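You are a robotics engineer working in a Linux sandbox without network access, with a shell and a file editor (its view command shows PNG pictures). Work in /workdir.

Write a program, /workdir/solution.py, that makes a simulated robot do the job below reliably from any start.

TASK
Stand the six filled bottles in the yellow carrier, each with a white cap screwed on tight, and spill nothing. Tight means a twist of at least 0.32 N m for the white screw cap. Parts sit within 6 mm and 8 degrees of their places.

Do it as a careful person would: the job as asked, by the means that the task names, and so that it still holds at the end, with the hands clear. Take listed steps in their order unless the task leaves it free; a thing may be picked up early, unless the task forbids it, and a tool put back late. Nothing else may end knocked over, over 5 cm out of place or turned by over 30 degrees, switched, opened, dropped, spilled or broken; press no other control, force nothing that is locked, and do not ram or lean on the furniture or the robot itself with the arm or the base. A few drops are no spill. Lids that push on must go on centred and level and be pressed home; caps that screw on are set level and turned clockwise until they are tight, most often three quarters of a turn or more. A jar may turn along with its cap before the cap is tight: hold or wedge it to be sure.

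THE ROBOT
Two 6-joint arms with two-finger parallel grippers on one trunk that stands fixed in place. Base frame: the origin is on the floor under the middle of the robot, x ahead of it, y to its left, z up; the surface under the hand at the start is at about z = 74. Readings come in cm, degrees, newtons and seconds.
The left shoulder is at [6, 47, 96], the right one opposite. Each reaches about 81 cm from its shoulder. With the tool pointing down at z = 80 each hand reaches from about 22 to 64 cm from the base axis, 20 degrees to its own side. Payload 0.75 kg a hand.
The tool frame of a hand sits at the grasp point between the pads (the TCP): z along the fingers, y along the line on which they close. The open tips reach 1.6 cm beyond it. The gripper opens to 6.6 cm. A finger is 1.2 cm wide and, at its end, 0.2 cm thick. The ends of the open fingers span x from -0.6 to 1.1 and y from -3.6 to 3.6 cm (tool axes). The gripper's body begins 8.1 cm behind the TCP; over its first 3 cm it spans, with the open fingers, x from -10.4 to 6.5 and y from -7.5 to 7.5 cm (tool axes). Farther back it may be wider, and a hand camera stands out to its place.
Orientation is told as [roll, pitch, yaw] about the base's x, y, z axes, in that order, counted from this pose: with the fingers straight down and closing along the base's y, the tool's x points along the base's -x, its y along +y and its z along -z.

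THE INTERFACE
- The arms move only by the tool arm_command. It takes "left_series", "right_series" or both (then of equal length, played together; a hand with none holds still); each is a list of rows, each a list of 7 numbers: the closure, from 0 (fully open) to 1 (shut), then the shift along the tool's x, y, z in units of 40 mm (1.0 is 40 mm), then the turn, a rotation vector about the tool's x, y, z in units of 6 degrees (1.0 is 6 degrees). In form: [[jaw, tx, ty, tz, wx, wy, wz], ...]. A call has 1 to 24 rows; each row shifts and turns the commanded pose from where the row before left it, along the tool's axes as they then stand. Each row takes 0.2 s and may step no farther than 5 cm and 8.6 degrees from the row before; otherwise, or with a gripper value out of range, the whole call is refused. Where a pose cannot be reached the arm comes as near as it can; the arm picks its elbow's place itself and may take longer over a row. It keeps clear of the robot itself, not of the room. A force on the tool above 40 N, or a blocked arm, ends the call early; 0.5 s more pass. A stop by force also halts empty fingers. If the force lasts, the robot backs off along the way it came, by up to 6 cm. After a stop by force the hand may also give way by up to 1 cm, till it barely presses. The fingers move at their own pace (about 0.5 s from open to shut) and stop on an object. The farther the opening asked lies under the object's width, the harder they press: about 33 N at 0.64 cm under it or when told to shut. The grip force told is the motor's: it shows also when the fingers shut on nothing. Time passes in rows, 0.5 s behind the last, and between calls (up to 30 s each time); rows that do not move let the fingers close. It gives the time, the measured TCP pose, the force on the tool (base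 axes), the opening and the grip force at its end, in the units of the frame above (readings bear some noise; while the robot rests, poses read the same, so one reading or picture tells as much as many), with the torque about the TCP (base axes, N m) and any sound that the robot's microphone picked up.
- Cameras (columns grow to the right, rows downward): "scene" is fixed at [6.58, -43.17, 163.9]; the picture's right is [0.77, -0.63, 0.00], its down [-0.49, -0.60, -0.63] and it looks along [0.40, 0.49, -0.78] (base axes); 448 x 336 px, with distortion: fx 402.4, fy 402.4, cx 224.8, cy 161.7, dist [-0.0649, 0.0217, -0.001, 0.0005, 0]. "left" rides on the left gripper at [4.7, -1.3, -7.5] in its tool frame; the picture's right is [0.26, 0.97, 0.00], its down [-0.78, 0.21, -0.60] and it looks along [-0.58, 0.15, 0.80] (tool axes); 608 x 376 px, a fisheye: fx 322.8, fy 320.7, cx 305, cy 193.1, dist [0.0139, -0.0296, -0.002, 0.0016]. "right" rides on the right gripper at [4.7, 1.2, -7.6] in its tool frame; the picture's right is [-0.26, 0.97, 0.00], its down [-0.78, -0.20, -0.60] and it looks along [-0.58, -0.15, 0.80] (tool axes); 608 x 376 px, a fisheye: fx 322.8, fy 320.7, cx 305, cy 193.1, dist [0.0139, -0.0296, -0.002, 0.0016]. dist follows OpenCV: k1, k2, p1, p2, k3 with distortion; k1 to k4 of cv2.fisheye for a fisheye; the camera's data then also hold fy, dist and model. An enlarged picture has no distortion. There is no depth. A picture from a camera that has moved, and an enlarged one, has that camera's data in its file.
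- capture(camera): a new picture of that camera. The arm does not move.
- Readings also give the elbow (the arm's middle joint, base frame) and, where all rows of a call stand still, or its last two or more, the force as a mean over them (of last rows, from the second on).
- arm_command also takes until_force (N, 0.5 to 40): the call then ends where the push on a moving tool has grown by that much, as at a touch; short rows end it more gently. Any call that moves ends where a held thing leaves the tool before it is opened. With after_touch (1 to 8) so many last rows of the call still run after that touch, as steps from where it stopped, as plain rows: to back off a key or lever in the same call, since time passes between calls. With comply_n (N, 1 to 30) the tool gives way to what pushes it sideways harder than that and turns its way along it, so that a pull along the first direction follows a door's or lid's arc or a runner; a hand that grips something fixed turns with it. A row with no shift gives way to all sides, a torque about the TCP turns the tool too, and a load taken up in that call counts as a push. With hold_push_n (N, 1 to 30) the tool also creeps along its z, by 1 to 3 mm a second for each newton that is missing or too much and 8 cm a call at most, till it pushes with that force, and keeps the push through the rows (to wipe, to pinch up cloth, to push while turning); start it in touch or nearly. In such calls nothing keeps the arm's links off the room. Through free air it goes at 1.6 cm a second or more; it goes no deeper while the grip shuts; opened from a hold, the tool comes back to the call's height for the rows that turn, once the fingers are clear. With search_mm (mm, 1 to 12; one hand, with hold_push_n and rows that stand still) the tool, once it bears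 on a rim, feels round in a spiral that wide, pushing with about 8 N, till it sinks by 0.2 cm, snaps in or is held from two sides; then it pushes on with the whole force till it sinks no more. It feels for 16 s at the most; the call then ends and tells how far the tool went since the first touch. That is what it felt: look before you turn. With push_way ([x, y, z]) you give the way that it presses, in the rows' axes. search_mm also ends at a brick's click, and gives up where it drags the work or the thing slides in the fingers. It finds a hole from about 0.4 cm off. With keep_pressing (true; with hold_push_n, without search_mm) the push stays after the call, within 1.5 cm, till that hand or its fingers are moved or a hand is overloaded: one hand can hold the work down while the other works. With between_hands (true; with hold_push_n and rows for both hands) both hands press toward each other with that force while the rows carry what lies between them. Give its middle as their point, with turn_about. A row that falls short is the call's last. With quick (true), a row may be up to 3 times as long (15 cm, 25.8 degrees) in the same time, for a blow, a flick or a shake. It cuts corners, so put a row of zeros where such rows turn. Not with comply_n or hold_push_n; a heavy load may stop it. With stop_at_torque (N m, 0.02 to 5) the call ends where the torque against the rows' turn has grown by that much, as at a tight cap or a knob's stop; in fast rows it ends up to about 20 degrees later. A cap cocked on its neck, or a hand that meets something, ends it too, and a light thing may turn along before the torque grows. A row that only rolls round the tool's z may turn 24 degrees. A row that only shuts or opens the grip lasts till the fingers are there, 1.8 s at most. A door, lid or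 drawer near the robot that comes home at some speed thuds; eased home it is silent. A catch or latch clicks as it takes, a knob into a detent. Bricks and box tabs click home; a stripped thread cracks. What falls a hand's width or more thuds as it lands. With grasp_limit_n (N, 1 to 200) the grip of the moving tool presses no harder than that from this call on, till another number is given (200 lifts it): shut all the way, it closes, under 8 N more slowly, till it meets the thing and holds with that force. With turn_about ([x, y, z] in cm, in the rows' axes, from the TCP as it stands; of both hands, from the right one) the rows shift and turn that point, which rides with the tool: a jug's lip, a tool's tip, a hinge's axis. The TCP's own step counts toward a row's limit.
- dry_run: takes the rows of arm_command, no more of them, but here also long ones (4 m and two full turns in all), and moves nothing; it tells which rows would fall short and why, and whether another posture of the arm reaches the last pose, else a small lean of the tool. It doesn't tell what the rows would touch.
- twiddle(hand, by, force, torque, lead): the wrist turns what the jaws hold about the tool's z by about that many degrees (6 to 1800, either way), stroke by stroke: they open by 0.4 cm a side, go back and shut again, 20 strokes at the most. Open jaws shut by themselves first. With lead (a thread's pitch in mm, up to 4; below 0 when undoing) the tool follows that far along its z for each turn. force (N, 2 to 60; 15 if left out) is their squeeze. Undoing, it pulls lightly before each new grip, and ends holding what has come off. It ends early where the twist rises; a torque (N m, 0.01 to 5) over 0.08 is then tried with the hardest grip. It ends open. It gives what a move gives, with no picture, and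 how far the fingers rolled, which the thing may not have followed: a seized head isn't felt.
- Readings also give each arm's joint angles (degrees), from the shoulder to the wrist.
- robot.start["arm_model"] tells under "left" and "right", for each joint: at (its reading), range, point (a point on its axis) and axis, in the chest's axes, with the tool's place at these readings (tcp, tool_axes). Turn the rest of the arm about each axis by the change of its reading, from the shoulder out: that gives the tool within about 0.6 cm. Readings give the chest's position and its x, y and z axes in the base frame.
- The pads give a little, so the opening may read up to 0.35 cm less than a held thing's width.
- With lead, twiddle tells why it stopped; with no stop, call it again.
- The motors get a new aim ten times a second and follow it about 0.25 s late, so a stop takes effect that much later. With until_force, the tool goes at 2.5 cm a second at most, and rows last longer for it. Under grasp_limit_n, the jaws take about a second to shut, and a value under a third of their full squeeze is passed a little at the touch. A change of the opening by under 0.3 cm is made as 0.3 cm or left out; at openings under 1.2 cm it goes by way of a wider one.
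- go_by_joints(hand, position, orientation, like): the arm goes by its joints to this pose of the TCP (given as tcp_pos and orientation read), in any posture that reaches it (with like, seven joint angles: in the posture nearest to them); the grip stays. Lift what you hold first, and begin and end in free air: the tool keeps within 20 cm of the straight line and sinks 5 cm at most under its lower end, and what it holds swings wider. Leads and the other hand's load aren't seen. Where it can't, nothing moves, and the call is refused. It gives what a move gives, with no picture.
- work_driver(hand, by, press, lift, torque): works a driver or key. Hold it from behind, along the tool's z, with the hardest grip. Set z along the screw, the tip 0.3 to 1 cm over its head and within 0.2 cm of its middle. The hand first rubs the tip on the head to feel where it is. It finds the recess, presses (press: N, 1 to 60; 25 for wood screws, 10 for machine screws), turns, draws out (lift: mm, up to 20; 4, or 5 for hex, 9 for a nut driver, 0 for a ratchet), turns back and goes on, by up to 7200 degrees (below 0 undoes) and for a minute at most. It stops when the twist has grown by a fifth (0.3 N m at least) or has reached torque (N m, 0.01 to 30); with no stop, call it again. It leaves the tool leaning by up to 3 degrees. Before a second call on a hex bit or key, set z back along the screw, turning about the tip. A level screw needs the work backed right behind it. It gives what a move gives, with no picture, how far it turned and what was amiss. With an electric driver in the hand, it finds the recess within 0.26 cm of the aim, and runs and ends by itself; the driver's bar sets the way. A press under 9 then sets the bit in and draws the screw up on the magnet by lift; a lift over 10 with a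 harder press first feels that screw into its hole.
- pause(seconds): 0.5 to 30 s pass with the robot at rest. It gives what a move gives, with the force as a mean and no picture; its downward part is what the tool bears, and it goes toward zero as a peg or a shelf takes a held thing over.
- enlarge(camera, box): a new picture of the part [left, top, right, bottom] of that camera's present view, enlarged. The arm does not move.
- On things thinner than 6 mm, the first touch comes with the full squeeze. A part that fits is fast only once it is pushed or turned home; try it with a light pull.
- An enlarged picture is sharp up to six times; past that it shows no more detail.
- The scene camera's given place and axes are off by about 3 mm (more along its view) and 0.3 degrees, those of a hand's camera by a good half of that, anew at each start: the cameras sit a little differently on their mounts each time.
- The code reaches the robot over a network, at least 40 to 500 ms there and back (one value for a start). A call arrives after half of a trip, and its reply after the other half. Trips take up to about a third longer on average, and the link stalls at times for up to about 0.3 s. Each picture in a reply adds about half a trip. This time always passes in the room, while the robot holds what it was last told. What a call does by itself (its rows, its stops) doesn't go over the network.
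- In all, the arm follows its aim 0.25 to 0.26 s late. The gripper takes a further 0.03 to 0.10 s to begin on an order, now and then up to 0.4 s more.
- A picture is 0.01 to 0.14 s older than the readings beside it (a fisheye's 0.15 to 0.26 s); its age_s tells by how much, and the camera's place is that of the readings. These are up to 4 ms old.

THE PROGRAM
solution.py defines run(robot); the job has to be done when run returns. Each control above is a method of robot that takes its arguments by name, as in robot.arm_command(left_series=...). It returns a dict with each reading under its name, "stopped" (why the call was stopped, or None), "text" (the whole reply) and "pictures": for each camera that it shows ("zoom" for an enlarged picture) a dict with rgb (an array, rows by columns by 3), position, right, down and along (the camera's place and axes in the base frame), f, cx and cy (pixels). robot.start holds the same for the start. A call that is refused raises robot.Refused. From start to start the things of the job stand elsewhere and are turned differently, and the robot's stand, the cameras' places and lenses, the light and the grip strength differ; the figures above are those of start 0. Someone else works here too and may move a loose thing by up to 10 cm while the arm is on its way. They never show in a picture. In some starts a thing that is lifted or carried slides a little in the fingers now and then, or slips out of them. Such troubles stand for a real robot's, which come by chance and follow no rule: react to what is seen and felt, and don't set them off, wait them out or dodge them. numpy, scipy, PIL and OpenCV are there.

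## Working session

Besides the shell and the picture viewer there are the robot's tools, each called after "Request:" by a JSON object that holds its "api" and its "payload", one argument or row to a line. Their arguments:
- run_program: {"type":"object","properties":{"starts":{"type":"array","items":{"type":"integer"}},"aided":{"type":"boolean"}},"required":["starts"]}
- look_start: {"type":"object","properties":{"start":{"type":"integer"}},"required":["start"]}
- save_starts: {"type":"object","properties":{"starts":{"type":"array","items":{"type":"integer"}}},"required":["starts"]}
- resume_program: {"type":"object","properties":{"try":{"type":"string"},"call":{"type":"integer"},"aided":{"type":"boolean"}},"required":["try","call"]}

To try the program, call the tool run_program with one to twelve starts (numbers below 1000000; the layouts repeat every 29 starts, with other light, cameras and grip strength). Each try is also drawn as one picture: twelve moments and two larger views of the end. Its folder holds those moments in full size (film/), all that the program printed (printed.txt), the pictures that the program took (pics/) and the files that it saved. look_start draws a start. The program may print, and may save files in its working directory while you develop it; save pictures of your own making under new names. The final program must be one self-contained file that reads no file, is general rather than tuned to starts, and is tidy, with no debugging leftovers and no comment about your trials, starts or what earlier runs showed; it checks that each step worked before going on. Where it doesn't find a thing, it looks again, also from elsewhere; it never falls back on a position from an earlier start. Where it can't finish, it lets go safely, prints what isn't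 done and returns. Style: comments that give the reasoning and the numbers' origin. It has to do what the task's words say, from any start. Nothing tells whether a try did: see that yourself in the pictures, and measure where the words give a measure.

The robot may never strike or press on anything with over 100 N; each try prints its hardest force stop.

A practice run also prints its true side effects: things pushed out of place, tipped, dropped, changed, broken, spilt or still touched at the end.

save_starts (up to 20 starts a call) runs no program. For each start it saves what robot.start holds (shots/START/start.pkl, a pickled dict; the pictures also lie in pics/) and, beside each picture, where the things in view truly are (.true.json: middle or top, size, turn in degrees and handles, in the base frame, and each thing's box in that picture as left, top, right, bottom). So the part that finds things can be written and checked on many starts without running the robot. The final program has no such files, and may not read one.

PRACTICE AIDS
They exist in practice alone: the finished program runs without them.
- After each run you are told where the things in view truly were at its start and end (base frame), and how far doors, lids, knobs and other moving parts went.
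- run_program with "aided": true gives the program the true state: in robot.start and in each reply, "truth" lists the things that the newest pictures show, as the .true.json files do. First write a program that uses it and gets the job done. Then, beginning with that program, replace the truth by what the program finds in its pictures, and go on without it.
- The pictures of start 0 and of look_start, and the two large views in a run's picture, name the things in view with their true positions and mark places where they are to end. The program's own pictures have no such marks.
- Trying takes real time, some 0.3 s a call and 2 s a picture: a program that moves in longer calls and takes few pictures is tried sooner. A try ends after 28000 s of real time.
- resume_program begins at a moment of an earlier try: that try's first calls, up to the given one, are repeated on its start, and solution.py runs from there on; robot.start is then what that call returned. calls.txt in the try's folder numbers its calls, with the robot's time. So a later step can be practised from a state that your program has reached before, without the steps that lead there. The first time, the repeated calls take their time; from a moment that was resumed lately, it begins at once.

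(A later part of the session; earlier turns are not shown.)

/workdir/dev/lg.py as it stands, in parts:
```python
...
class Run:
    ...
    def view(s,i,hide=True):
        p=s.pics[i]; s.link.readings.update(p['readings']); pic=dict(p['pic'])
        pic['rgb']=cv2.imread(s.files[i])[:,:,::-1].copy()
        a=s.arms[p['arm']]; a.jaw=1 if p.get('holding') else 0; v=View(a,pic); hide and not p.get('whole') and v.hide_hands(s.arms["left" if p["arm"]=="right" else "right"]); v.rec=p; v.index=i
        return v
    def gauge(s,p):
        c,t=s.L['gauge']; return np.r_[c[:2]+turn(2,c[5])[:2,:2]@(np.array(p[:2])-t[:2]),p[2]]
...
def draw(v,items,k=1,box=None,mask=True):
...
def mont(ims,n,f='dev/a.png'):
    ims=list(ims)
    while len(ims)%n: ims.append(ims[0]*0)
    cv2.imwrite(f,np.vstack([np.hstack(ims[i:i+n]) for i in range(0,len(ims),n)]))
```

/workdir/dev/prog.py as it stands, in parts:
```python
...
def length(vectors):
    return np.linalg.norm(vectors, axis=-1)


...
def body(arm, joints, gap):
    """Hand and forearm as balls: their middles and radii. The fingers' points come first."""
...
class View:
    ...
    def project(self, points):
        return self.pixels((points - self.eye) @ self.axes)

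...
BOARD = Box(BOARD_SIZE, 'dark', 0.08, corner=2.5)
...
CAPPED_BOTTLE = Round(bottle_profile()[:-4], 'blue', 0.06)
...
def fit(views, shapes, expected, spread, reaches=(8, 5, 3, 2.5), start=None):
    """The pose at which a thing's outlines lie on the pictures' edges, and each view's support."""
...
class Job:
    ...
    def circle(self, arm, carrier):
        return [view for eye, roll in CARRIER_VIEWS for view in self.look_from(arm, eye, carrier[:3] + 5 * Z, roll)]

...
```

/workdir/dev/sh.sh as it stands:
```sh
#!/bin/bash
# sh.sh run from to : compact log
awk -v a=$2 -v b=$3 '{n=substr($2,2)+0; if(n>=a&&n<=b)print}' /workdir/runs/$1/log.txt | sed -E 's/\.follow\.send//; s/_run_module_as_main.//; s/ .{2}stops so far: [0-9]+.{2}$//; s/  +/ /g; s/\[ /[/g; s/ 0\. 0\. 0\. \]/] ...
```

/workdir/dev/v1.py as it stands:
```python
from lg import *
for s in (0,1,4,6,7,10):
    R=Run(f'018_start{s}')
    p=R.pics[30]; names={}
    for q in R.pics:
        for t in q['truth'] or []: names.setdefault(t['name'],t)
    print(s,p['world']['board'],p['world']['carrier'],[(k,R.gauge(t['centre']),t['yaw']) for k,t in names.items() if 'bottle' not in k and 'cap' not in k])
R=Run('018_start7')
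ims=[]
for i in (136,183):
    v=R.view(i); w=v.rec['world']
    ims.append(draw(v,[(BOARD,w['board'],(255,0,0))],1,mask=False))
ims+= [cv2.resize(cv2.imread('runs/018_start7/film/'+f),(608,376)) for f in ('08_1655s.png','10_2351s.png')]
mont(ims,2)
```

View /workdir/dev/a.png

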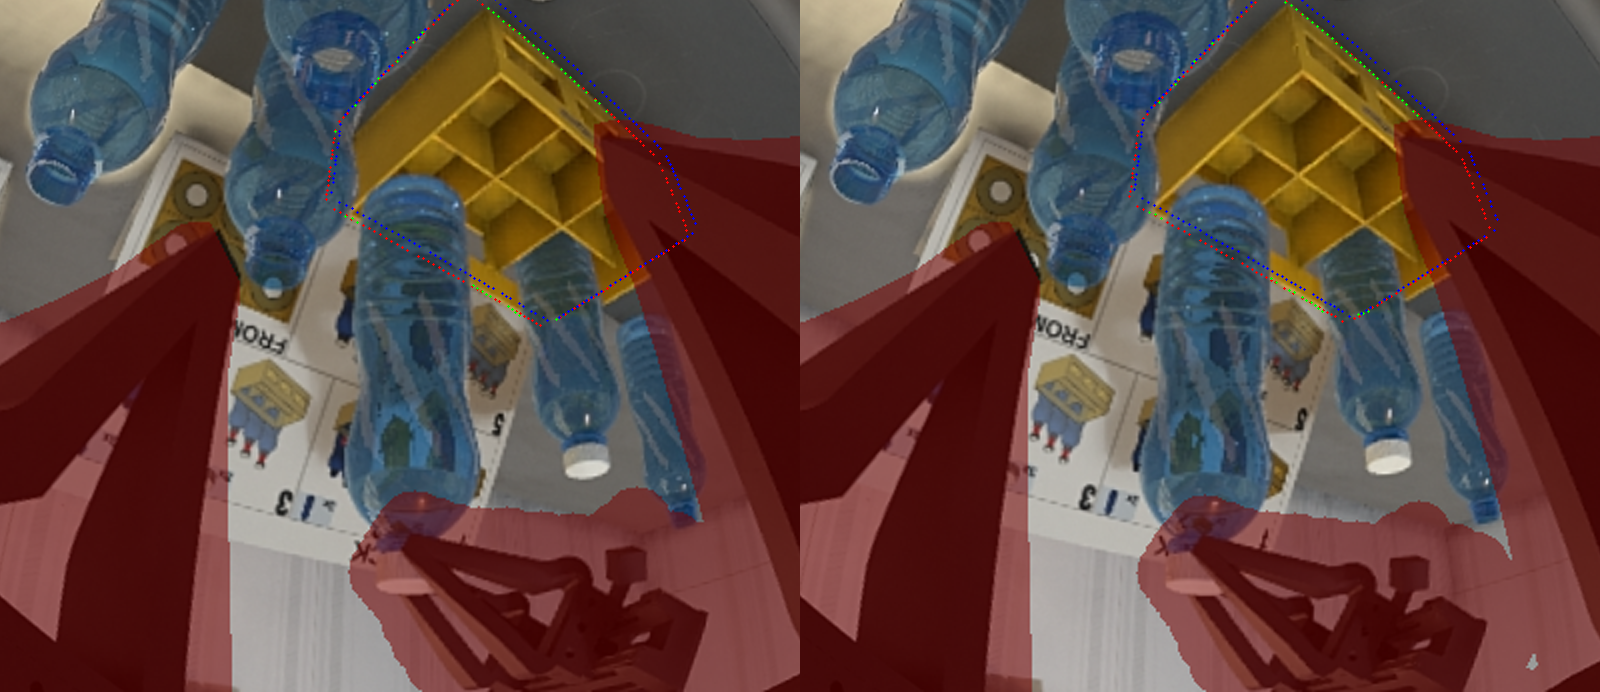

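```bash
cd /workdir; sed -i "s/,t\['yaw'\]) for k/,t.get('yaw')) for k/; s/R.gauge(t\['centre'\])/R.gauge(t.get('centre',t.get('top',[0,0,0])))/" dev/v1.py; python dev/v1.py
```

```text
0 [44.3   1.31 74.    0.    0.    0.68] [49.96  1.21 75.    0.    0.    0.67] [('grey work board', array([44.37,  1.3 , 74.5 ]), -90.0), ('blue water sample', array([ 45.37, -34.19,  75.4 ]), -178.0), ('brown sample box left front ear', array([ 36.67, -42.99,  74.1 ]), None), ('brown sample box left side', array([ 45.67, -42.89,  74.1 ]), None), ('brown sample box left back ear', array([ 54.47, -42.79,  74.1 ]), None), ('brown sample box left lid wing', array([ 63.08, -43.69,  74.1 ]), None), ('six-pack leaflet', array([74.89,  8.54, 87.3 ]), -90.0)]
1 [48.58 -4.01 74.    0.    0.    0.07] [54.17 -3.95 75.    0.    0.   -0.  ] [('grey work board', array([48.65, -4.01, 74.5 ]), -90.0), ('blue water sample', array([ 49.17, -39.51,  75.4 ]), -178.0), ('brown sample box left front ear', array([ 40.48, -48.21,  74.1 ]), None), ('brown sample box left side', array([ 49.48, -48.21,  74.1 ]), None), ('brown sample box left back ear', array([ 58.28, -48.2 ,  74.1 ]), None), ('brown sample box left lid wing', array([ 66.88, -49.19,  74.1 ]), None), ('six-pack leaflet', array([81.05, -9.08, 87.3 ]), -83.0), ('brown sample box inner wall', array([ 35.79, -58.52,  74.1 ]), None), ('brown sample box wall top', array([ 38.19, -58.51,  74.1 ]), None)]
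4 [ 48.81 -13.55  74.     0.     0.     0.11] [ 54.36 -13.59  75.     0.     0.     0.07] [('grey work board', array([ 48.88, -13.59,  74.5 ]), -90.0), ('six-pack leaflet', array([78.36, -2.93, 87.3 ]), -86.0), ('blue water sample', array([ 49.45, -49.09,  75.4 ]), -178.0), ('brown sample box left side', array([ 49.77, -57.79,  74.1 ]), None), ('brown sample box left front ear', array([ 40.77, -57.8 ,  74.1 ]), None), ('brown sample box lid', array([ 66.99, -68.05,  74.1 ]), None), ('brown sample box left back ear', array([ 58.57, -57.77,  74.1 ]), None), ('brown sample box left lid wing', array([ 67.17, -58.75,  74.1 ]), None)]
6 [ 46.76 -13.35  74.     0.     0.    -4.38] [ 50.02 -13.48  75.     0.     0.     0.12] [('grey work board', array([ 44.59, -13.5 ,  74.5 ]), -90.0), ('six-pack leaflet', array([ 72.65, -18.81,  87.3 ]), -92.0), ('blue water sample', array([ 45.55, -48.99,  75.4 ]), -178.0), ('brown sample box left front ear', array([ 36.84, -57.78,  74.1 ]), None), ('brown sample box left side', array([ 45.94, -57.69,  74.1 ]), None), ('brown sample box left back ear', array([ 54.64, -57.6 ,  74.1 ]), None), ('brown sample box inner wall', array([ 32.24, -68.12,  74.1 ]), None)]
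7 [38.82 -4.19 74.    0.    0.   -0.01] [44.39 -4.3  75.    0.    0.   -0.05] [('grey work board', array([38.86, -4.24, 74.5 ]), -90.0), ('blue water sample', array([ 39.41, -39.74,  75.4 ]), -178.0), ('six-pack leaflet', array([70.16, -4.2 , 87.3 ]), -88.0), ('brown sample box left front ear', array([ 30.72, -48.45,  74.1 ]), None), ('brown sample box left back ear', array([ 48.52, -48.43,  74.1 ]), None), ('brown sample box left lid wing', array([ 57.12, -49.41,  74.1 ]), None), ('brown sample box left side', array([ 39.72, -48.44,  74.1 ]), None), ('brown sample box inner wall', array([ 26.03, -58.76,  74.1 ]), None), ('brown sample box wall top', array([ 28.43, -58.75,  74.1 ]), None)]
10 [49.03 -8.66 74.    0.    0.    0.36] [54.62 -8.66 75.    0.    0.    0.39] [('grey work board', array([49.12, -8.7 , 74.5 ]), -90.0), ('six-pack leaflet', array([77.52, -9.5 , 87.3 ]), -86.0), ('blue water sample', array([ 49.86, -44.19,  75.4 ]), -178.0), ('brown sample box left side', array([ 50.22, -52.89,  74.1 ]), None), ('brown sample box left back ear', array([ 59.02, -52.83,  74.1 ]), None), ('brown sample box left front ear', array([ 41.22, -52.95,  74.1 ]), None)]
```

View /workdir/dev/a.png

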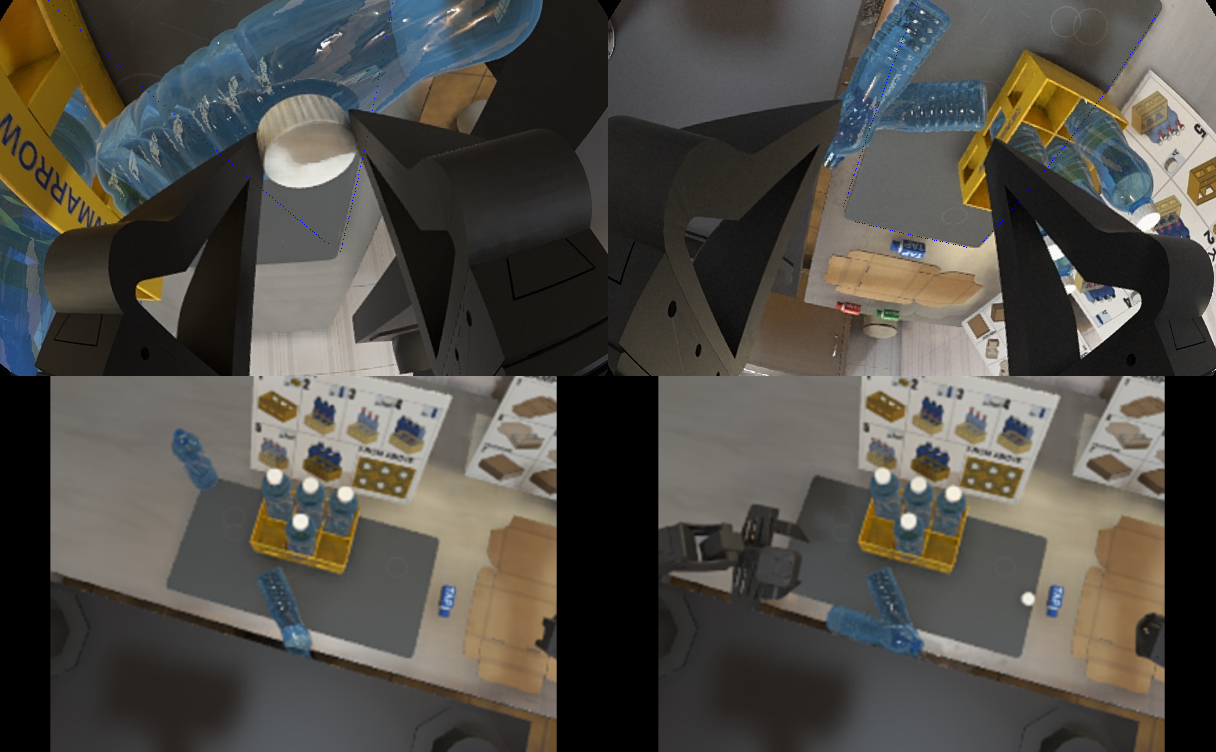

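```bash
cd /workdir; dev/sh.sh 018_start10 683 753 200 | grep -v -E "CHECK|LOOK" | sed -E 's/ z \[[^]]*\]//; s/ q \[[^]]*\]//'
```

```text
1338.8 #683 glide l 3 p [29.87 40.66 122. ] F [0.4 -0.1 -0.8] Tz -0.02 -0.02 gap 6.59 0.0 ['stops so far: 1, the hardest at 40 N']
1338.8 #683 STOCK False [54.64 -8.69 75. 0. 0. 0.28] bottles [[59.5, 8.9, 98.4], [59.5, -35.1, 98.4], [45.8, 16.6, 98.4]] capped 0 filled [3, 4, 5] caps [[35.8, 1.4, 76.4]]
1338.8 #683 >> step
1338.8 #683 >> cap_bottle
1338.8 #683 >> take_cap [35.8 1.4 76.4]
1350.7 #684 glide l 15 p [36.09 0.77 105.25] F [-1.4 3.3 -1.9] Tz -0.03 -0.01 gap 6.59 0.1 ['stops so far: 1, the hardest at 40 N']
1352.3 #685 open.rest.send l 1 p [36.21 0.73 105.25] F [-2.9 3.4 -2. ] Tz -0.01 -0.01 gap 4.6 0.1 ['stops so far: 1, the hardest at 40 N']
1357.0 #688 glide l 11 p [35.87 1.43 83.33] F [-1.1 1. 1. ] Tz -0.01 0.0 gap 4.6 0.0 ['stops so far: 1, the hardest at 40 N']
1358.3 #690 FIT _step2.cap_bottle.take_cap CAP [35.8 1.49 76.35] moved [0.03 0.04 0.] sup [0.64] ew cap [35.85 1.41 75.7 ] top 76.3 tilt 0 yaw -51.0
1360.3 #691 line l 4 p [35.82 1.58 78.31] F [0.3 -0.9 1. ] Tz -0.01 -0.01 gap 4.6 0.1 ['stops so far: 1, the hardest at 40 N']
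1361.5 #692 line l 2 p [36.38 0.96 77.88] F [2. -0.9 6.8] Tz -0.11 0.0 gap 4.64 0.8 ['stops so far: 1, the hardest at 40 N']
1362.5 #693 line l 1 p [35.82 1.35 76.68] F [4.2 -4.9 12.3] Tz -0.08 -0.01 gap 4.6 0.1 ['stops so far: 1, the hardest at 40 N']
1363.5 #694 line l 1 p [35.55 1.69 76.69] F [3. -4.2 2.7] Tz -0.01 0.01 gap 4.6 0.3 ['stops so far: 1, the hardest at 40 N']
1364.5 #695 line l 1 p [35.61 1.68 76.7 ] F [-0.4 -1.1 0.2] Tz -0.02 -0.03 gap 4.6 0.1 ['stops so far: 1, the hardest at 40 N']
1365.5 #696 line l 1 p [35.82 1.45 76.81] F [1.3 -1.7 -0.6] Tz 0.02 -0.01 gap 4.6 0.2 ['stops so far: 1, the hardest at 40 N']
1366.8 #697 shut.rest.send l 2 {'grasp_limit_n': 200} p [35.86 1.49 76.86] F [-0.6 0.5 -0.2] Tz 0.02 0.01 gap 2.92 33.2 ['stops so far: 1, the hardest at 
1368.8 #698 line l 6 p [35.6 1.95 81.71] F [-0.2 0.4 -1.4] Tz 0.02 -0.02 gap 2.92 32.9 ['stops so far: 1, the hardest at 40 N']
1374.4 #699 glide l 24 p [37.09 30.28 120.01] F [2.4 -1. 2.1] Tz 0.04 0.0 gap 2.92 33.4 ['heard: thud, thud', 'stops so far: 1, the hardest at 
1377.0 #700 glide l 9 p [29.43 40.49 122.95] F [1.2 -1.1 1.5] Tz -0.01 -0.01 gap 2.92 33.5 ['stops so far: 1, the hardest at 40 N']
1377.0 #700 >> hold [45.8 16.6 98.4]
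1381.0 #701 glide r 16 p [29.53 3.13 109.69] F [-2.6 -4.5 -2.8] Tz -0.01 0.01 gap 6.59 0.1 ['stops so far: 1, the hardest at 40 N']
1382.2 #703 FIT cap_bottle.hold.locate BOTTLE [45.72 16.52 98.4] moved [-0.05 -0.05 0.] sup [0.74] bottle [45.84 16.58 86.7 ] top 98.4 tilt 0 yaw 151.0
1387.5 #704 glide r 20 p [39.96 11.93 111.04] F [-0.2 0.1 1.1] Tz -0.08 -0.01 gap 6.59 0.0 ['stops so far: 1, the hardest at 40 N']
1388.4 #705 open.rest.send r 1 p [39.96 11.94 110.99] F [0.3 -0.2 0.9] Tz -0.07 0.01 gap 6.59 0.0 ['stops so far: 1, the hardest at 40 N']
1392.9 #708 glide r 10 p [40.1 13.03 89.87] F [0.1 0.2 0.9] Tz 0.0 -0.03 gap 6.59 0.0 ['stops so far: 1, the hardest at 40 N']
1394.2 #710 FIT _step2.cap_bottle.hold BOTTLE [45.54 16.44 98.16] moved [-0.18 -0.07 -0.24] sup [0.58] bottle [45.84 16.58 86.7 ] top 98.4 tilt 0 yaw 151.0
1395.6 #711 line r 1 p [40.22 13.05 89.83] F [-1.9 -3.4 0.9] Tz 0.06 -0.02 gap 6.59 0.0 ['stops so far: 1, the hardest at 40 N']
1396.6 #712 line r 1 p [39.83 13.33 89.81] F [-0.1 0.8 0.9] Tz 0.02 -0.01 gap 6.59 0.0 ['stops so far: 1, the hardest at 40 N']
1399.1 #713 line r 7 p [45.04 16.17 88.39] F [-2.1 -3.4 1.4] Tz 0.0 0.0 gap 6.59 0.1 ['stops so far: 1, the hardest at 40 N']
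1400.7 #714 shut.rest.send r 2 {'grasp_limit_n': 19} p [45.17 16.12 88.43] F [-2.8 -5.5 2.8] Tz 0.1 0.01 gap 5.15 17.6 ['stops so far: 1, the ha
1400.7 #715 TRUTH held bottle [45.94 16.58 86.7 ] top 98.4 tilt 0 yaw 151.0 | ew cap [58.27 -1.74 98.5 ] top 99.2 tilt 0 yaw 125.0
1400.7 #715 >> set_cap
1404.1 #716 glide l 11 p [45.23 18.67 103.22] F [-2.3 2.4 -1.2] Tz 0.04 0.02 gap 2.92 32.9 ['stops so far: 1, the hardest at 40 N']
1405.1 #717 line l 1 p [44.88 18.21 104.19] F [-0.2 -0.3 -1.1] Tz 0.0 -0.01 gap 2.92 33.0 ['stops so far: 1, the hardest at 40 N']
1406.4 #719 FIT _step2.cap_bottle.set_cap BORE [45.84 16.71 98.4] moved [0.3 0.26 0.] sup [0.61] bottle [45.94 16.68 86.7 ] top 98.4 tilt 0 yaw 150.0
1406.4 #719 FIT _step2.cap_bottle.set_cap HELD_CAP [45. 18.02 103.89] moved [0.07 -0.22 -0.] sup [0.2] ew cap [44.73 18.97 103.3 ] top 103.9 tilt 0 yaw 116.0
1408.5 #720 line l 4 p [45.7 16.93 101.74] F [-2.8 2.4 -0.9] Tz 0.03 0.02 gap 2.92 32.9 ['stops so far: 1, the hardest at 40 N']
1409.7 #721 line l 2 p [45.91 16.91 100.76] F [3.6 -2.8 1.3] Tz 0.02 0.01 gap 2.92 32.1 ['stops so far: 1, the hardest at 40 N']
1410.7 #722 line l 1 p [45.65 16.95 100.76] F [2.6 -0.9 -0.4] Tz 0.02 0.01 gap 2.92 32.4 ['stops so far: 1, the hardest at 40 N']
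1411.7 #723 line l 1 p [45.72 16.88 100.82] F [-0.5 -0.8 -0.6] Tz 0.01 -0.01 gap 2.92 32.1 ['stops so far: 1, the hardest at 40 N']
1413.0 #724 line l 3 p [45.82 16.86 100.29] F [3.6 -3.4 2.8] Tz 0.02 -0.04 gap 2.92 32.6 ['stops so far: 1, the hardest at 40 N']
1415.4 #725 set_cap.rest.send l 8 {'hold_push_n': 5} p [45.87 16.82 100.29] F [3.1 -2.6 5.7] Tz -0.03 -0.02 gap 2.92 32.4 ['stops so far: 1, the h
1432.4 #726 set_cap.rest.send l 8 {'hold_push_n': 5, 'search_mm': 3} p [45.95 16.72 100.32] F [0.9 -1.3 10.3] Tz -0.02 -0.03 gap 2.92 32.0 ['the l
1433.9 #727 line l 3 p [46.03 17.13 101.61] F [-2.8 2.8 -2.3] Tz 0.0 0.05 gap 2.92 32.6 ['stops so far: 1, the hardest at 40 N']
1435.5 #728 glide l 4 p [44.98 18.62 104.37] F [3.9 -3.2 1.8] Tz 0.02 -0.01 gap 2.92 32.3 ['stops so far: 1, the hardest at 40 N']
1436.8 #730 FIT _step2.cap_bottle.set_cap BORE [45.85 16.71 98.4] moved [0.01 -0. 0.] sup [0.53] bottle [45.94 16.68 86.7 ] top 98.4 tilt 0 yaw 150.0
1436.8 #730 FIT _step2.cap_bottle.set_cap HELD_CAP [44.97 18.65 103.89] moved [-0. 0.02 -0.] sup [0.12] ew cap [44.82 19.37 103.2 ] top 103.9 tilt 1 yaw 116.0
1438.9 #731 line l 4 p [45.81 16.73 101.72] F [-3.4 2.8 -1.6] Tz 0.01 0.0 gap 2.92 32.4 ['stops so far: 1, the hardest at 40 N']
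1440.2 #732 line l 2 p [45.97 16.56 101.08] F [3.7 -2.6 0.9] Tz 0.0 -0.01 gap 2.92 32.6 ['stops so far: 1, the hardest at 40 N']
1441.2 #733 line l 1 p [45.85 16.65 100.54] F [3.5 -3.7 0.7] Tz 0.0 -0.01 gap 2.92 32.5 ['stops so far: 1, the hardest at 40 N']
1442.2 #734 line l 1 p [45.79 16.74 100.71] F [0.3 -0.4 -0.5] Tz -0.03 0.01 gap 2.92 32.6 ['stops so far: 1, the hardest at 40 N']
1443.7 #735 line l 3 p [45.91 16.56 100.28] F [3.6 -3.1 0.5] Tz 0.0 -0.02 gap 2.92 32.8 ['stops so far: 1, the hardest at 40 N']
1446.1 #736 set_cap.rest.send l 8 {'hold_push_n': 5} p [45.92 16.53 100.26] F [3.1 -2.7 5.2] Tz -0.04 0.04 gap 2.92 32.2 ['stops so far: 1, the har
1463.0 #737 set_cap.rest.send l 8 {'hold_push_n': 5, 'search_mm': 3} p [46.07 16.58 100.29] F [-2.1 0.6 7.5] Tz -0.02 0.0 gap 2.92 32.1 ['the left 
1464.4 #738 line l 3 p [46.34 16.83 101.66] F [-2.8 2.9 -1.8] Tz -0.01 -0.02 gap 2.92 32.7 ['stops so far: 1, the hardest at 40 N']
1466.0 #739 glide l 4 p [45.03 18.66 104.35] F [3.9 -2.4 1.3] Tz 0.02 -0.01 gap 2.92 32.6 ['stops so far: 1, the hardest at 40 N']
1467.3 #741 FIT _step2.cap_bottle.set_cap BORE [45.85 16.7 98.4] moved [-0. -0.01 0.] sup [0.54] bottle [45.94 16.68 86.7 ] top 98.4 tilt 0 yaw 150.0
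1467.3 #741 FIT _step2.cap_bottle.set_cap HELD_CAP [44.97 18.98 103.89] moved [-0.05 0.31 0.02] sup [0.08] ew cap [44.82 19.37 103.2 ] top 103.9 tilt 1 yaw 115.0
1469.3 #742 line l 4 p [45.83 16.29 101.8 ] F [-2.8 2.6 -1.7] Tz -0.01 0.01 gap 2.92 32.7 ['stops so far: 1, the hardest at 40 N']
1470.5 #743 line l 2 p [46.14 16.34 100.93] F [3.3 -3.3 0.1] Tz 0.01 0.03 gap 2.92 32.4 ['stops so far: 1, the hardest at 40 N']
1471.7 #744 line l 1 p [45.87 16.31 100.57] F [5. -2.6 1. ] Tz 0.0 0.0 gap 2.92 32.5 ['stops so far: 1, the hardest at 40 N']
1472.9 #745 line l 2 p [45.81 16.37 100.27] F [4.3 -3. 2.9] Tz -0.02 0.03 gap 2.92 32.0 ['stops so far: 1, the hardest at 40 N']
1475.3 #746 set_cap.rest.send l 8 {'hold_push_n': 5} p [45.85 16.34 100.25] F [3.3 -1.5 6.3] Tz -0.01 -0.01 gap 2.92 32.6 ['stops so far: 1, the har
1492.2 #747 set_cap.rest.send l 8 {'hold_push_n': 5, 'search_mm': 3} p [46.21 17.08 100.28] F [-2.4 0.9 2.2] Tz 0.01 -0.06 gap 2.92 32.3 ['the lef
1493.8 #748 line l 4 p [46.54 16.6 101.92] F [-4.4 2.6 -2.4] Tz -0.01 0.03 gap 2.92 32.8 ['stops so far: 1, the hardest at 40 N']
1493.8 #748 TROUBLE set_cap the cap does not go onto the neck
1498.2 #749 glide l 18 p [29.19 40.34 122.21] F [1.3 0.4 1.9] Tz 0.0 0.0 gap 2.92 32.4 ['stops so far: 1, the hardest at 40 N']
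1499.4 #750 open.rest.send r 1 p [45.23 16.18 88.3 ] F [0.6 0.5 -0.3] Tz 0.0 0.0 gap 6.59 0.1 ['stops so far: 1, the hardest at 40 N']
1501.8 #751 line r 8 p [39.9 13.17 88.85] F [1.3 4.2 -2.2] Tz 0.08 -0.05 gap 6.59 0.1 ['stops so far: 1, the hardest at 40 N']
1507.3 #752 glide r 24 p [46.24 -33.64 120.66] F [2.8 1.4 1.9] Tz 0.03 0.01 gap 6.59 0.0 ['stops so far: 1, the hardest at 40 N']
1510.3 #753 glide r 11 p [29.9 -40.8 122.74] F [1.6 0.7 0.9] Tz -0.05 -0.02 gap 6.59 0.1 ['stops so far: 1, the hardest at 40 N']
1510.3 #753 TROUBLE cap_bottle the cap does not go onto the neck
1510.3 #753 TROUBLE step the cap does not go onto the neck
1510.3 #753 >> survey
```

```bash
cd /workdir; cat > dev/v2.py <<'E'
from lg import *
import sys
# true things that moved while nothing held them: list positions of caps/bottles over the looks
name=sys.argv[1]; kind=sys.argv[2]; near=np.array(eval(sys.argv[3])); a,b=int(sys.argv[4]),int(sys.argv[5])
R=Run(name); last=None
for i,p in enumerate(R.pics):
    if not a<=p['n']<=b: continue
    T=[(R.gauge(t['centre']).round(1).tolist(),t['tilt']) for t in p['truth'] if kind in t['name'] and 'centre' in t and length(R.gauge(t['centre'])[:2]-near)<11]
    if T!=last and T: print(i,p['n'],p['tag'],p['arm'],T); last=T
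E
python dev/v2.py 018_start6 cap "[33,-40]" 400 700; echo; python dev/v2.py 018_start10 cap "[36,3]" 400 700; echo;  python dev/v2.py 018_start1 cap "[40,3]" 570 800; dev/sh.sh 018_start6 425 481 200 | grep -v -E "CHECK|LOOK" | sed -E 's/ z \[[^]]*\]//' | tail -42 | head -30
```

```text
61 467 survey.sweep.look_from right [([35.7, -38.2, 118.1], 10)]
64 477 survey.sweep.look_from left [([33.4, -37.4, 120.8], 20)]
65 480 survey.sweep.look_from left [([33.4, -37.4, 120.7], 20)]
66 484 _step2.put_cap.approach right [([34.5, -39.6, 102.6], 43)]
67 487 _step2.put_cap.approach right [([31.2, -41.7, 81.4], 5)]
68 496 carry.sight.approach right [([32.8, -41.1, 75.7], 0)]
72 527 locate.look_over.look_from left [([31.2, -39.9, 121.7], 24), ([32.8, -41.1, 75.7], 0)]
73 531 cap_bottle.hold.approach left [([31.2, -39.9, 121.8], 24), ([32.8, -41.1, 75.7], 0)]
75 542 _step2.cap_bottle.set_cap right [([32.8, -41.1, 75.7], 0)]
86 648 cap_bottle.take_cap.approach right [([38.0, -39.9, 75.7], 0)]
95 688 locate.look_over.look_from left [([31.6, -39.9, 121.6], 24)]
96 692 cap_bottle.hold.approach left [([31.5, -39.9, 121.7], 24)]

55 406 carry.sight.approach right [([39.8, 13.2, 75.7], 0)]
60 444 _step2.put_cap.approach left [([34.8, 4.8, 104.0], 26), ([39.8, 13.2, 75.7], 0)]
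61 447 _step2.put_cap.approach left [([34.0, 5.7, 81.5], 0), ([39.8, 13.2, 75.7], 0)]
62 456 _step2.take_cap.approach right [([35.3, 4.4, 75.7], 0), ([39.8, 13.2, 75.7], 0)]
64 466 _step2.put_cap.approach right [([35.3, 4.4, 75.7], 0), ([39.8, 13.2, 75.7], 0), ([34.8, 1.6, 104.7], 24)]
65 469 _step2.put_cap.approach right [([35.3, 4.4, 75.7], 0), ([39.8, 13.2, 75.7], 0), ([34.6, 0.4, 81.2], 0)]
66 478 _step2.take_cap.approach left [([35.8, 5.4, 75.7], 0), ([39.8, 13.2, 75.7], 0), ([35.6, 2.9, 76.4], 31)]
68 490 _step2.put_cap.approach left [([35.8, 5.4, 75.7], 0), ([34.5, 5.0, 104.3], 25), ([35.6, 2.9, 76.4], 31)]
69 493 _step2.put_cap.approach left [([35.8, 5.4, 75.7], 0), ([34.6, 6.0, 81.1], 0), ([35.6, 2.9, 76.4], 31)]
70 505 survey.sweep.look_from right [([36.4, 4.5, 75.7], 0), ([35.8, 3.8, 77.0], 0), ([35.8, 1.4, 75.7], 0)]

74 574 _step2.take_cap.approach right [([50.8, 2.9, 98.5], 0), ([43.3, 7.3, 75.7], 0)]
76 584 _step2.put_cap.approach right [([50.8, 2.9, 98.5], 0), ([43.3, 7.3, 75.7], 0), ([34.3, -5.7, 103.9], 26)]
77 587 _step2.put_cap.approach right [([50.8, 2.9, 98.5], 0), ([43.3, 7.3, 75.7], 0)]
78 599 survey.sweep.look_from right [([50.8, 2.9, 98.5], 0), ([43.3, 7.3, 75.7], 0), ([34.8, -5.0, 75.7], 0)]
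87 643 cap_bottle.take_cap.approach right [([43.3, 7.3, 75.7], 0), ([34.8, -5.0, 75.7], 0)]
88 651 locate.look_over.look_from left [([50.8, 2.9, 98.5], 0), ([43.3, 7.3, 75.7], 0)]
89 655 cap_bottle.hold.approach left [([43.3, 7.3, 75.7], 0)]
92 703 carry.sight.approach right [([50.8, 2.9, 98.5], 0), ([43.3, 7.3, 75.7], 0)]
106 774 _step2.put_cap.approach right [([50.8, 2.9, 98.5], 0), ([35.8, -3.6, 105.0], 27)]
107 777 _step2.put_cap.approach right [([34.6, -4.3, 80.6], 0)]
108 790 survey.sweep.look_from right [([50.8, 2.9, 98.5], 0), ([35.1, -1.0, 75.7], 0)]
109 793 survey.sweep.look_from right [([35.1, -1.0, 75.7], 0)]
110 796 survey.sweep.look_from right [([50.8, 2.9, 98.5], 0), ([35.1, -1.0, 75.7], 0)]
 887.0 #437 FIT _step2.carry.sight BOTTLE [35.49 -37.84 98.38] moved [-0.02 -0.01 -0.02] sup [0.52] bottle [35.53 -37.79 86.7 ] top 98.4 tilt 0 yaw -106.0
 889.5 #438 line r 5 p [35.09 -37.93 98.44] q [35.1 -29.3 146.7 -59. 37. 79. ] F [-0.3 0.1 0.5] Tz -0.07 -0.01 gap 5.03 0.1
 891.8 #439 shut.rest.send r 2 {'grasp_limit_n': 19} p [35.07 -37.85 98.25] q [35.5 -28.8 146.7 -59.3 37.3 79.6] F [0.9 0.3 0.3] Tz 0.0 0.01 gap 2.45 17.0
 893.7 #440 line r 5 p [34.81 -37.99 101.37] q [35. -32.9 142.5 -49.1 41.5 66.5] F [0.3 -0.2 -7.3] Tz 0.03 -0.03 gap 2.45 16.8
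 894.8 #441 line r 1 p [35.17 -37.77 100.64] q [35.3 -31.2 143.1 -52.3 40.4 71. ] F [1. 0.6 -4.5] Tz -0.06 0.0 gap 2.45 16.3
 898.3 #442 carry r 13 p [33.38 -23.85 100.27] q [53.6 -19.6 135.3 -54.3 35.2 70.5] F [-1.2 -0.7 -6. ] Tz -0.04 -0.02 gap 2.4 19.4
 899.6 #443 line r 2 p [33.55 -23.51 99.29] q [53.7 -18.1 136.6 -59.7 33.1 77.5] F [0.4 -0.4 -4. ] Tz -0.08 0.0 gap 2.4 19.8
 901.6 #444 line r 6 p [33.96 -23.41 98.32] q [53.4 -16.4 138.1 -67.5 31.2 85. ] F [0. 0.4 7.9] Tz -0.05 0.0 gap 2.4 19.8
 902.9 #445 open.rest.send r 1 p [33.8 -23.63 97.6 ] q [53.4 -15.8 138.6 -67.4 31.3 86. ] F [0.5 1.2 0.8] Tz 0.0 -0.02 gap 4.98 0.0
 905.4 #446 line r 8 p [29.3 -25.21 101.68] q [61.7 -28.4 139.9 -55.1 42.9 75.3] F [1.1 1. 0.4] Tz 0.06 -0.01 gap 4.98 0.0
 908.9 #447 glide r 13 p [31.43 -39.56 122.05] q [16.4 -24.6 85.1 -0.9 99.9 16. ] F [-0.6 -0.1 -2. ] Tz 0.0 -0.04 gap 4.98 0.1
 908.9 #448 TRUTH carried bottle [34.49 -23.2 86.7 ] top 98.4 tilt 0 yaw -88.0 | ew cap [53.56 -20.51 98.5 ] top 99.2 tilt 0 yaw -14.0
 908.9 #448 >> cap_bottle
 908.9 #448 >> take_cap [30.2 -10.5 76.4]
 912.5 #449 glide r 11 p [30.63 -9.69 104.98] q [55.8 -0.2 96.7 0.1 58.6 -17.2] F [-0.4 -0.1 1.3] Tz 0.0 -0.03 gap 4.98 0.0
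 913.6 #450 open.rest.send r 1 p [30.69 -9.67 104.87] q [55.9 0. 96.6 -0.1 58.7 -17.2] F [-1. -1. 0.2] Tz 0.01 0.03 gap 4.57 0.1
 918.5 #453 glide r 10 p [30.43 -10.72 82.89] q [55.6 27.8 96.7 -0.7 58.4 -17. ] F [-1.1 -1.1 0.7] Tz 0.02 0.02 gap 4.57 0.1
 919.8 #455 FIT _step2.cap_bottle.take_cap CAP [30.19 -10.54 76.35] moved [-0.04 -0.02 0.] sup [0.93] ew cap [30.26 -10.54 75.7 ] top 76.3 tilt 0 yaw 128.0
 922.1 #456 line r 4 p [30.2 -10.31 78.56] q [55.9 32.9 97.6 -0.1 52.1 -17. ] F [0.9 0. 1.1] Tz 0.02 -0.01 gap 4.57 0.0
 923.6 #457 line r 3 p [30.21 -10.45 76.89] q [55.8 34.9 98. -0. 49.7 -17.8] F [-0.2 0.7 0.6] Tz 0.02 -0.02 gap 4.57 0.1
 925.1 #458 shut.rest.send r 2 {'grasp_limit_n': 200} p [30.2 -10.47 76.86] q [55.8 34.9 98.1 -0. 49.6 -17.8] F [-1.7 -0.4 6.5] Tz -0.02 0.0 gap 2.99 32.6
 927.2 #459 line r 6 p [30.24 -10.61 82.53] q [55.8 28.3 96.6 -0.4 58.2 -16.8] F [1.3 0.5 -2.3] Tz 0.01 -0.02 gap 2.99 33.6
 930.0 #460 glide r 22 p [31.35 -9.88 100.92] q [55.5 4.6 97. -1.3 59.2 -17. ] F [-0.3 -2.5 -3.3] Tz -0.02 -0.21 gap 3.01 32.9 ['stops so far: 1', 'stopped in row 10 (right hand): t
 930.0 #460 TROUBLE cap_bottle the right arm was stopped: stopped in row 10 (right hand): the arm was blocked (hand on the other arm)
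 930.0 #460 TROUBLE step the right arm was stopped: stopped in row 10 (right hand): the arm was blocked (hand on the other arm)
 930.0 #460 >> survey
 932.2 #461 glide r 14 p [34.3 -15.31 104.07] q [47.9 0.7 95. -0.9 68. -10.7] F [7. -9.6 3.6] Tz -0.64 -0.29 gap 3.01 32.9 ['stops so far: 2', 'stopped in row 7 (right hand): the a
 932.2 #461 TROUBLE survey the right arm was stopped: stopped in row 7 (right hand): the arm was blocked (hand on the other arm)
 932.2 #461 >> survey
 935.5 #462 glide r 12 p [32.77 -37.39 121.86] q [19.1 -21.8 83.5 -0. 98.1 9.1] F [0.3 0.7 -1.4] Tz -0.01 -0.03 gap 3.01 33.0 ['stops so far: 2']
```

```bash
cd /workdir; grep "aim_at_cell CAPPED" runs/018_start*/log.txt | sed -E 's/ +/ /g; s/carry.lower_into_cell.aim_at_cell CAPPED_BOTTLE//; s/runs.018_//; s/.log.txt//; s/\[[^]]*\] moved//; s/yaw.*//; s/bottle \[[^]]*\]//' | cut -c1-120 | paste - - | column -t -s$'\t'; cat > dev/v1.py <<'E'
from lg import *
R=Run('018_start7')
ims=[]
for i in (27,28):
    v=R.view(i); f=v.rec['fits'][-1]
    im=draw(v,[(CAPPED_BOTTLE,f[2])],2,None,mask=False)
    if i==28:
        o=R.arms['left']
        pts,r=body(o,o.joints,o.gap)
        for u in v.project(pts[r==0]): cv2.circle(im,tuple(int(a) for a in u*2),2,(0,255,255),-1)
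    ims.append(im[:,200:1000])
mont(ims,2)
E
python dev/v1.py
```

```text
bash: column: command not found
```

View /workdir/dev/a.png

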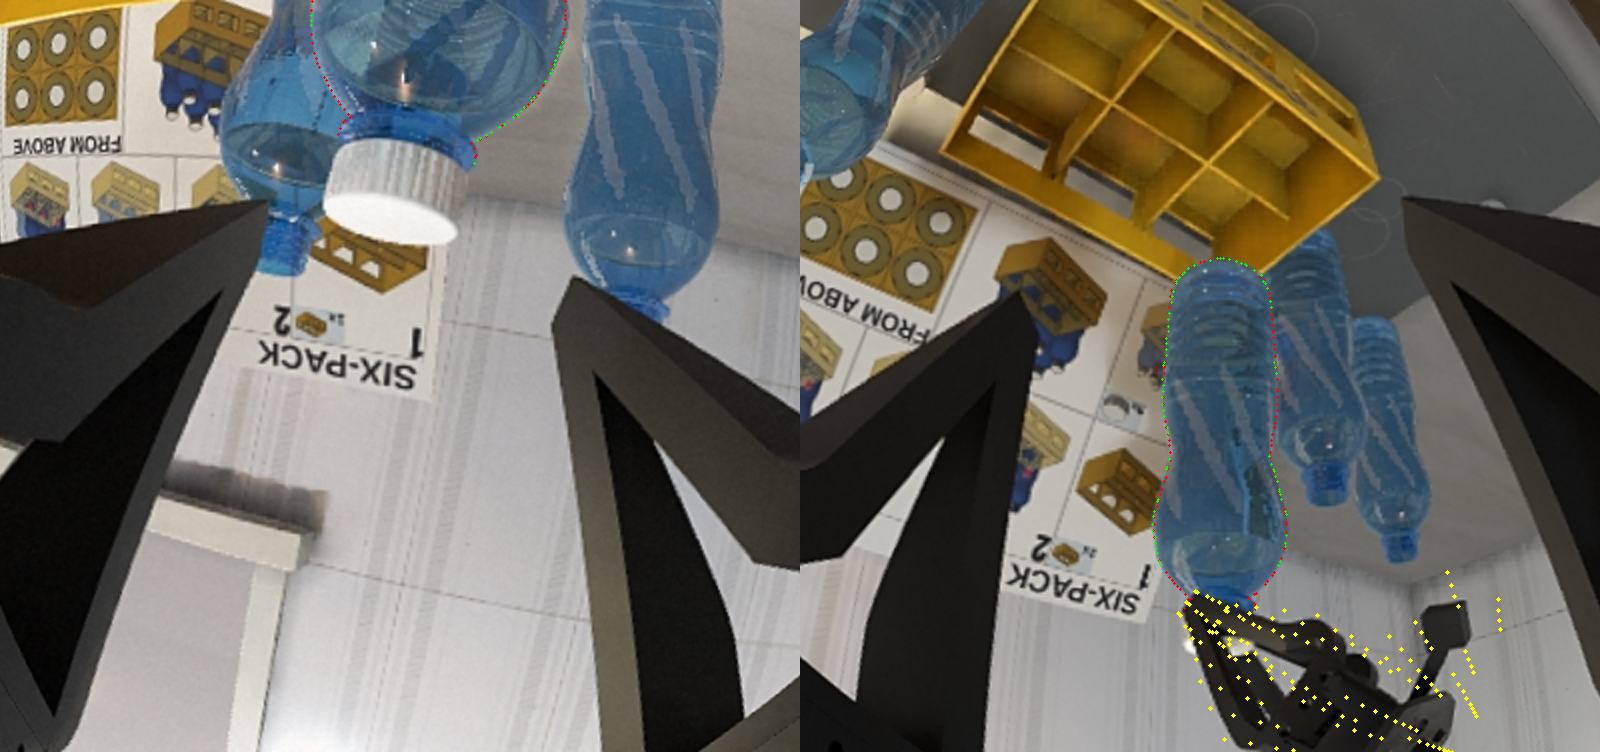

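```bash
cd /workdir; grep "aim_at_cell CAPPED" runs/018_start*/log.txt | sed -E 's/ +/ /g; s/FIT carry.lower_into_cell.aim_at_cell CAPPED_BOTTLE//; s/runs.018_start//; s/.log.txt: ?[0-9.]+//; s/\[[^]]*\] moved//; s/yaw.*//; s/bottle \[[^]]*\]//' | cut -c1-120 | paste - - ; dev/sh.sh 018_start10 825 834 250 | grep -v LOOK; python dev/v2.py 018_start10 cap "[30,0]" 750 900 | cut -c1-200
```

```text
0 #153   [-0.11 -0.12 -0.12 -1.19 0.62 0. ] sup [0.74]  top 108.7 tilt 1 	0 #247   [ 0.03 0.22 -0.2 -0.57 -0.23 0. ] sup [0.52]  top 109.2 tilt 1 
0 #435   [ 0.16 -0.09 -0.19 -0.58 -0.85 0. ] sup [0.62]  top 109.4 tilt 1 	0 #538   [ 0.22 0.01 -0.29 0.15 1.09 0. ] sup [0.57]  top 109.1 tilt 1 
0 #663   [-0.07 -0. -0.04 -0.55 0.18 0. ] sup [0.54]  top 108.9 tilt 1 	0 #813   [ 0.05 -0.05 -0.23 -0.27 2.2 0. ] sup [0.61]  top 108.8 tilt 2 
1 #173   [ 0.24 -0.01 -0.17 -0.4 -0.89 0. ] sup [0.68]  top 109.2 tilt 1 	1 #290   [ 0. 0.09 0.03 -0.57 0.79 0. ] sup [0.61]  top 108.5 tilt 1 
1 #430   [ 0.12 0.04 -0.1 -0.3 -0.84 0. ] sup [0.57]  top 110.3 tilt 1 	1 #534   [-0.04 0.1 -0.22 -0.6 0.1 0. ] sup [0.63]  top 109.2 tilt 1 
1 #715   [ 0.01 0.09 -0.07 -0.37 -0.08 0. ] sup [0.5]  top 108.7 tilt 0 	1 #901   [ 0. 0.07 -0.01 -0.54 -0.58 0. ] sup [0.53]  top 109.0 tilt 1 
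10 #177   [ 0.08 0.21 -0.26 -0.29 0.07 0. ] sup [0.66]  top 109.1 tilt 0 	10 #287   [ 0.19 0.04 -0.06 -0.17 0.16 0. ] sup [0.56]  top 109.2 tilt 0 
10 #419   [ 0.22 0.06 -0.12 0.41 -1.1 0. ] sup [0.53]  top 109.4 tilt 0 	10 #996   [ 0.02 0.1 -0. 0.47 -0.49 0. ] sup [0.48]  top 109.4 tilt 0 
4 #178   [-0.13 -0.16 0.16 -0.25 -1.86 0. ] sup [0.65]  top 111.0 tilt 2 	4 #284   [-0.13 -0.05 -0.1 -0.38 0.26 0. ] sup [0.5]  top 109.2 tilt 0 
4 #406   [-0.1 -0.05 -0.04 0.31 -0.02 0. ] sup [0.62]  top 109.0 tilt 0 	4 #413   [-0.02 -0.08 -0.01 -0.02 0.02 0. ] sup [0.59]  top 110.2 tilt 0 
4 #524   [-0. -0.04 0.07 0.68 0.29 0. ] sup [0.46]  top 109.4 tilt 1 	4 #711   [-0.14 0.06 -0.08 0.94 3.23 0. ] sup [0.53]  top 111.3 tilt 4 
4 #989   [0.28 0.22 0.05 0.25 0.27 0. ] sup [0.4]  top 109.1 tilt 0 	6 #157   [ 0.08 -0.11 0.14 0.77 0.46 0. ] sup [0.79]  top 109.1 tilt 1 
6 #286   [ 0.13 -0.09 -0.23 0.42 0.08 0. ] sup [0.58]  top 109.4 tilt 0 	6 #420   [ 0.14 0.22 -0.02 0.03 -0.63 0. ] sup [0.68]  top 110.1 tilt 1 
6 #592   [ 0.07 0.03 0.07 0.27 -0.88 0. ] sup [0.5]  top 109.8 tilt 1 	6 #745   [ 0.2 0.21 -0.04 -0.3 0.16 0. ] sup [0.48]  top 109.1 tilt 0 
6 #920   [-0.12 0.15 0.15 2.75 0.36 0. ] sup [0.58]  top 110.4 tilt 3 	6 #924   [-0.21 0.1 -0.09 2.16 0.83 0. ] sup [0.65]  top 110.0 tilt 3 
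7 #170   [-0.01 0.03 0. 3.6 -3.67 0. ] sup [0.63]  top 109.5 tilt 5 	7 #177   [-0.07 0.06 0. 3.82 -3.79 0. ] sup [0.68]  top 109.7 tilt 6 
7 #288   [ 0.01 -0.21 0.04 0.22 0.76 0. ] sup [0.75]  top 109.3 tilt 1 	7 #292   [ 0.04 -0.17 0. 0.45 0.07 0. ] sup [0.67]  top 109.6 tilt 1 
7 #298   [ 0.04 -0.14 -0.03 2.08 1.1 0. ] sup [0.67]  top 109.6 tilt 2 	7 #476   [ 0.15 0.06 0.14 0.05 -0.36 0. ] sup [0.68]  top 109.6 tilt 1 
7 #662   [ 0.01 -0.36 -0.09 0.53 -0.65 0. ] sup [0.67]  top 109.8 tilt 1 	7 #764   [ 0.01 -0.08 -0.08 -0.41 0.54 0. ] sup [0.54]  top 108.7 tilt 1 
1663.3 #826 glide l 18 p [30.53 24.09 110.95] z [0.61 -0.57 -0.56] q [43.2 -36.6 129.9 0.6 28.7 -126.1] F [1.7 -1.1 1.3] Tz -0.01 -0.02 gap 2.85 30.2 ['stops so far: 1, the hardest at 40 N']
1670.6 #829 glide l 24 p [41.17 26.4 108.41] z [0.34 -0.56 -0.75] q [18.4 -11.4 107.6 32. 52.9 13.8] F [-2.9 0.7 -1.3] Tz 0.07 -0.02 gap 2.85 30.2 ['stops so far: 1, the hardest at 40 N']
1675.6 #830 glide l 21 p [51.21 33.24 109.99] z [0.22 -0.82 -0.53] q [-3.5 9.9 88. 59.3 74.5 133.8] F [-2.7 0. -0.7] Tz 0.06 0.02 gap 2.85 29.9 ['stops so far: 1, the hardest at 40 N']
1680.0 #833 glide l 24 p [44.27 32.44 113.25] z [0.13 -0.67 -0.73] q [2.2 -0.6 87.2 41.8 82. 99.3] F [0.5 -0.3 -0.6] Tz 0.04 0.0 gap 0.0 22.9 ['heard: thud', 'stops so far: 1, the hardest at 40 N', 'stopped in row 8 (left hand): the held thing left t
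1680.0 #833 TROUBLE survey the left arm was stopped: stopped in row 8 (left hand): the held thing left the tool
1680.0 #833 >> survey
1681.0 #834 open.rest.send r 1 p [29.94 -40.59 122.44] z [0.37 0.08 -0.93] q [15.6 -27. 85.9 -0.4 99.4 15.5] F [0.8 -0.8 0.5] Tz 0.01 0.02 gap 6.59 0.0 ['stops so far: 1, the hardest at 40 N']
123 759 survey.sweep.look_from right [([35.7, 5.3, 75.7], 0)]
130 781 survey.sweep.look_from left [([35.7, 5.3, 75.7], 0), ([28.7, -0.0, 112.8], 17)]
131 785 survey.circle.look_from right [([35.7, 5.3, 75.7], 0)]
138 811 survey.circle.look_from left [([35.7, 5.3, 75.7], 0), ([32.7, 1.3, 108.3], 31)]
139 814 survey.circle.look_from left [([35.7, 5.3, 75.7], 0), ([32.7, -4.1, 110.3], 35)]
140 818 survey.circle.look_from left [([35.7, 5.3, 75.7], 0), ([25.6, -2.8, 108.3], 53)]
141 822 survey.circle.look_from left [([35.7, 5.3, 75.7], 0)]
```

```bash
cd /workdir; cat > dev/v1.py <<'E'
from lg import *
R=Run('018_start6')
n=sum(p['n']<=72 for p in R.pics); print(n)
V=[R.view(i) for i in range(n)]
b=R.pics[30]['world']['board']; t=np.array([44.59,-13.5,74,0,0,0.5])
for p in (b,t):
    q,s=fit(V,[BOARD],p,[10,10,0,0,0,10],(4,2.5)); print(q,s.mean(),s)
ims=[draw(V[i],[(BOARD,t),(BOARD,b,(255,0,0))],1,mask=False) for i in (0,4,8,11,15,19)]
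mont(ims,3)
E
python dev/v1.py
```

```text
20
[ 46.72 -13.35  74.     0.     0.    -4.29] 0.11511185965945463 [0.11 0.09 0.06 0.13 0.22 0.09 0.06 0.09 0.11 0.1  0.06 0.08 0.11 0.15 0.16 0.19 0.15 0.14 0.1  0.1 ]
[ 44.51 -13.4   74.     0.     0.     0.59] 0.48338055826486437 [0.29 0.35 0.5  0.48 0.45 0.45 0.5  0.55 0.52 0.56 0.41 0.42 0.4  0.49 0.47 0.49 0.45 0.59 0.61 0.69]
```

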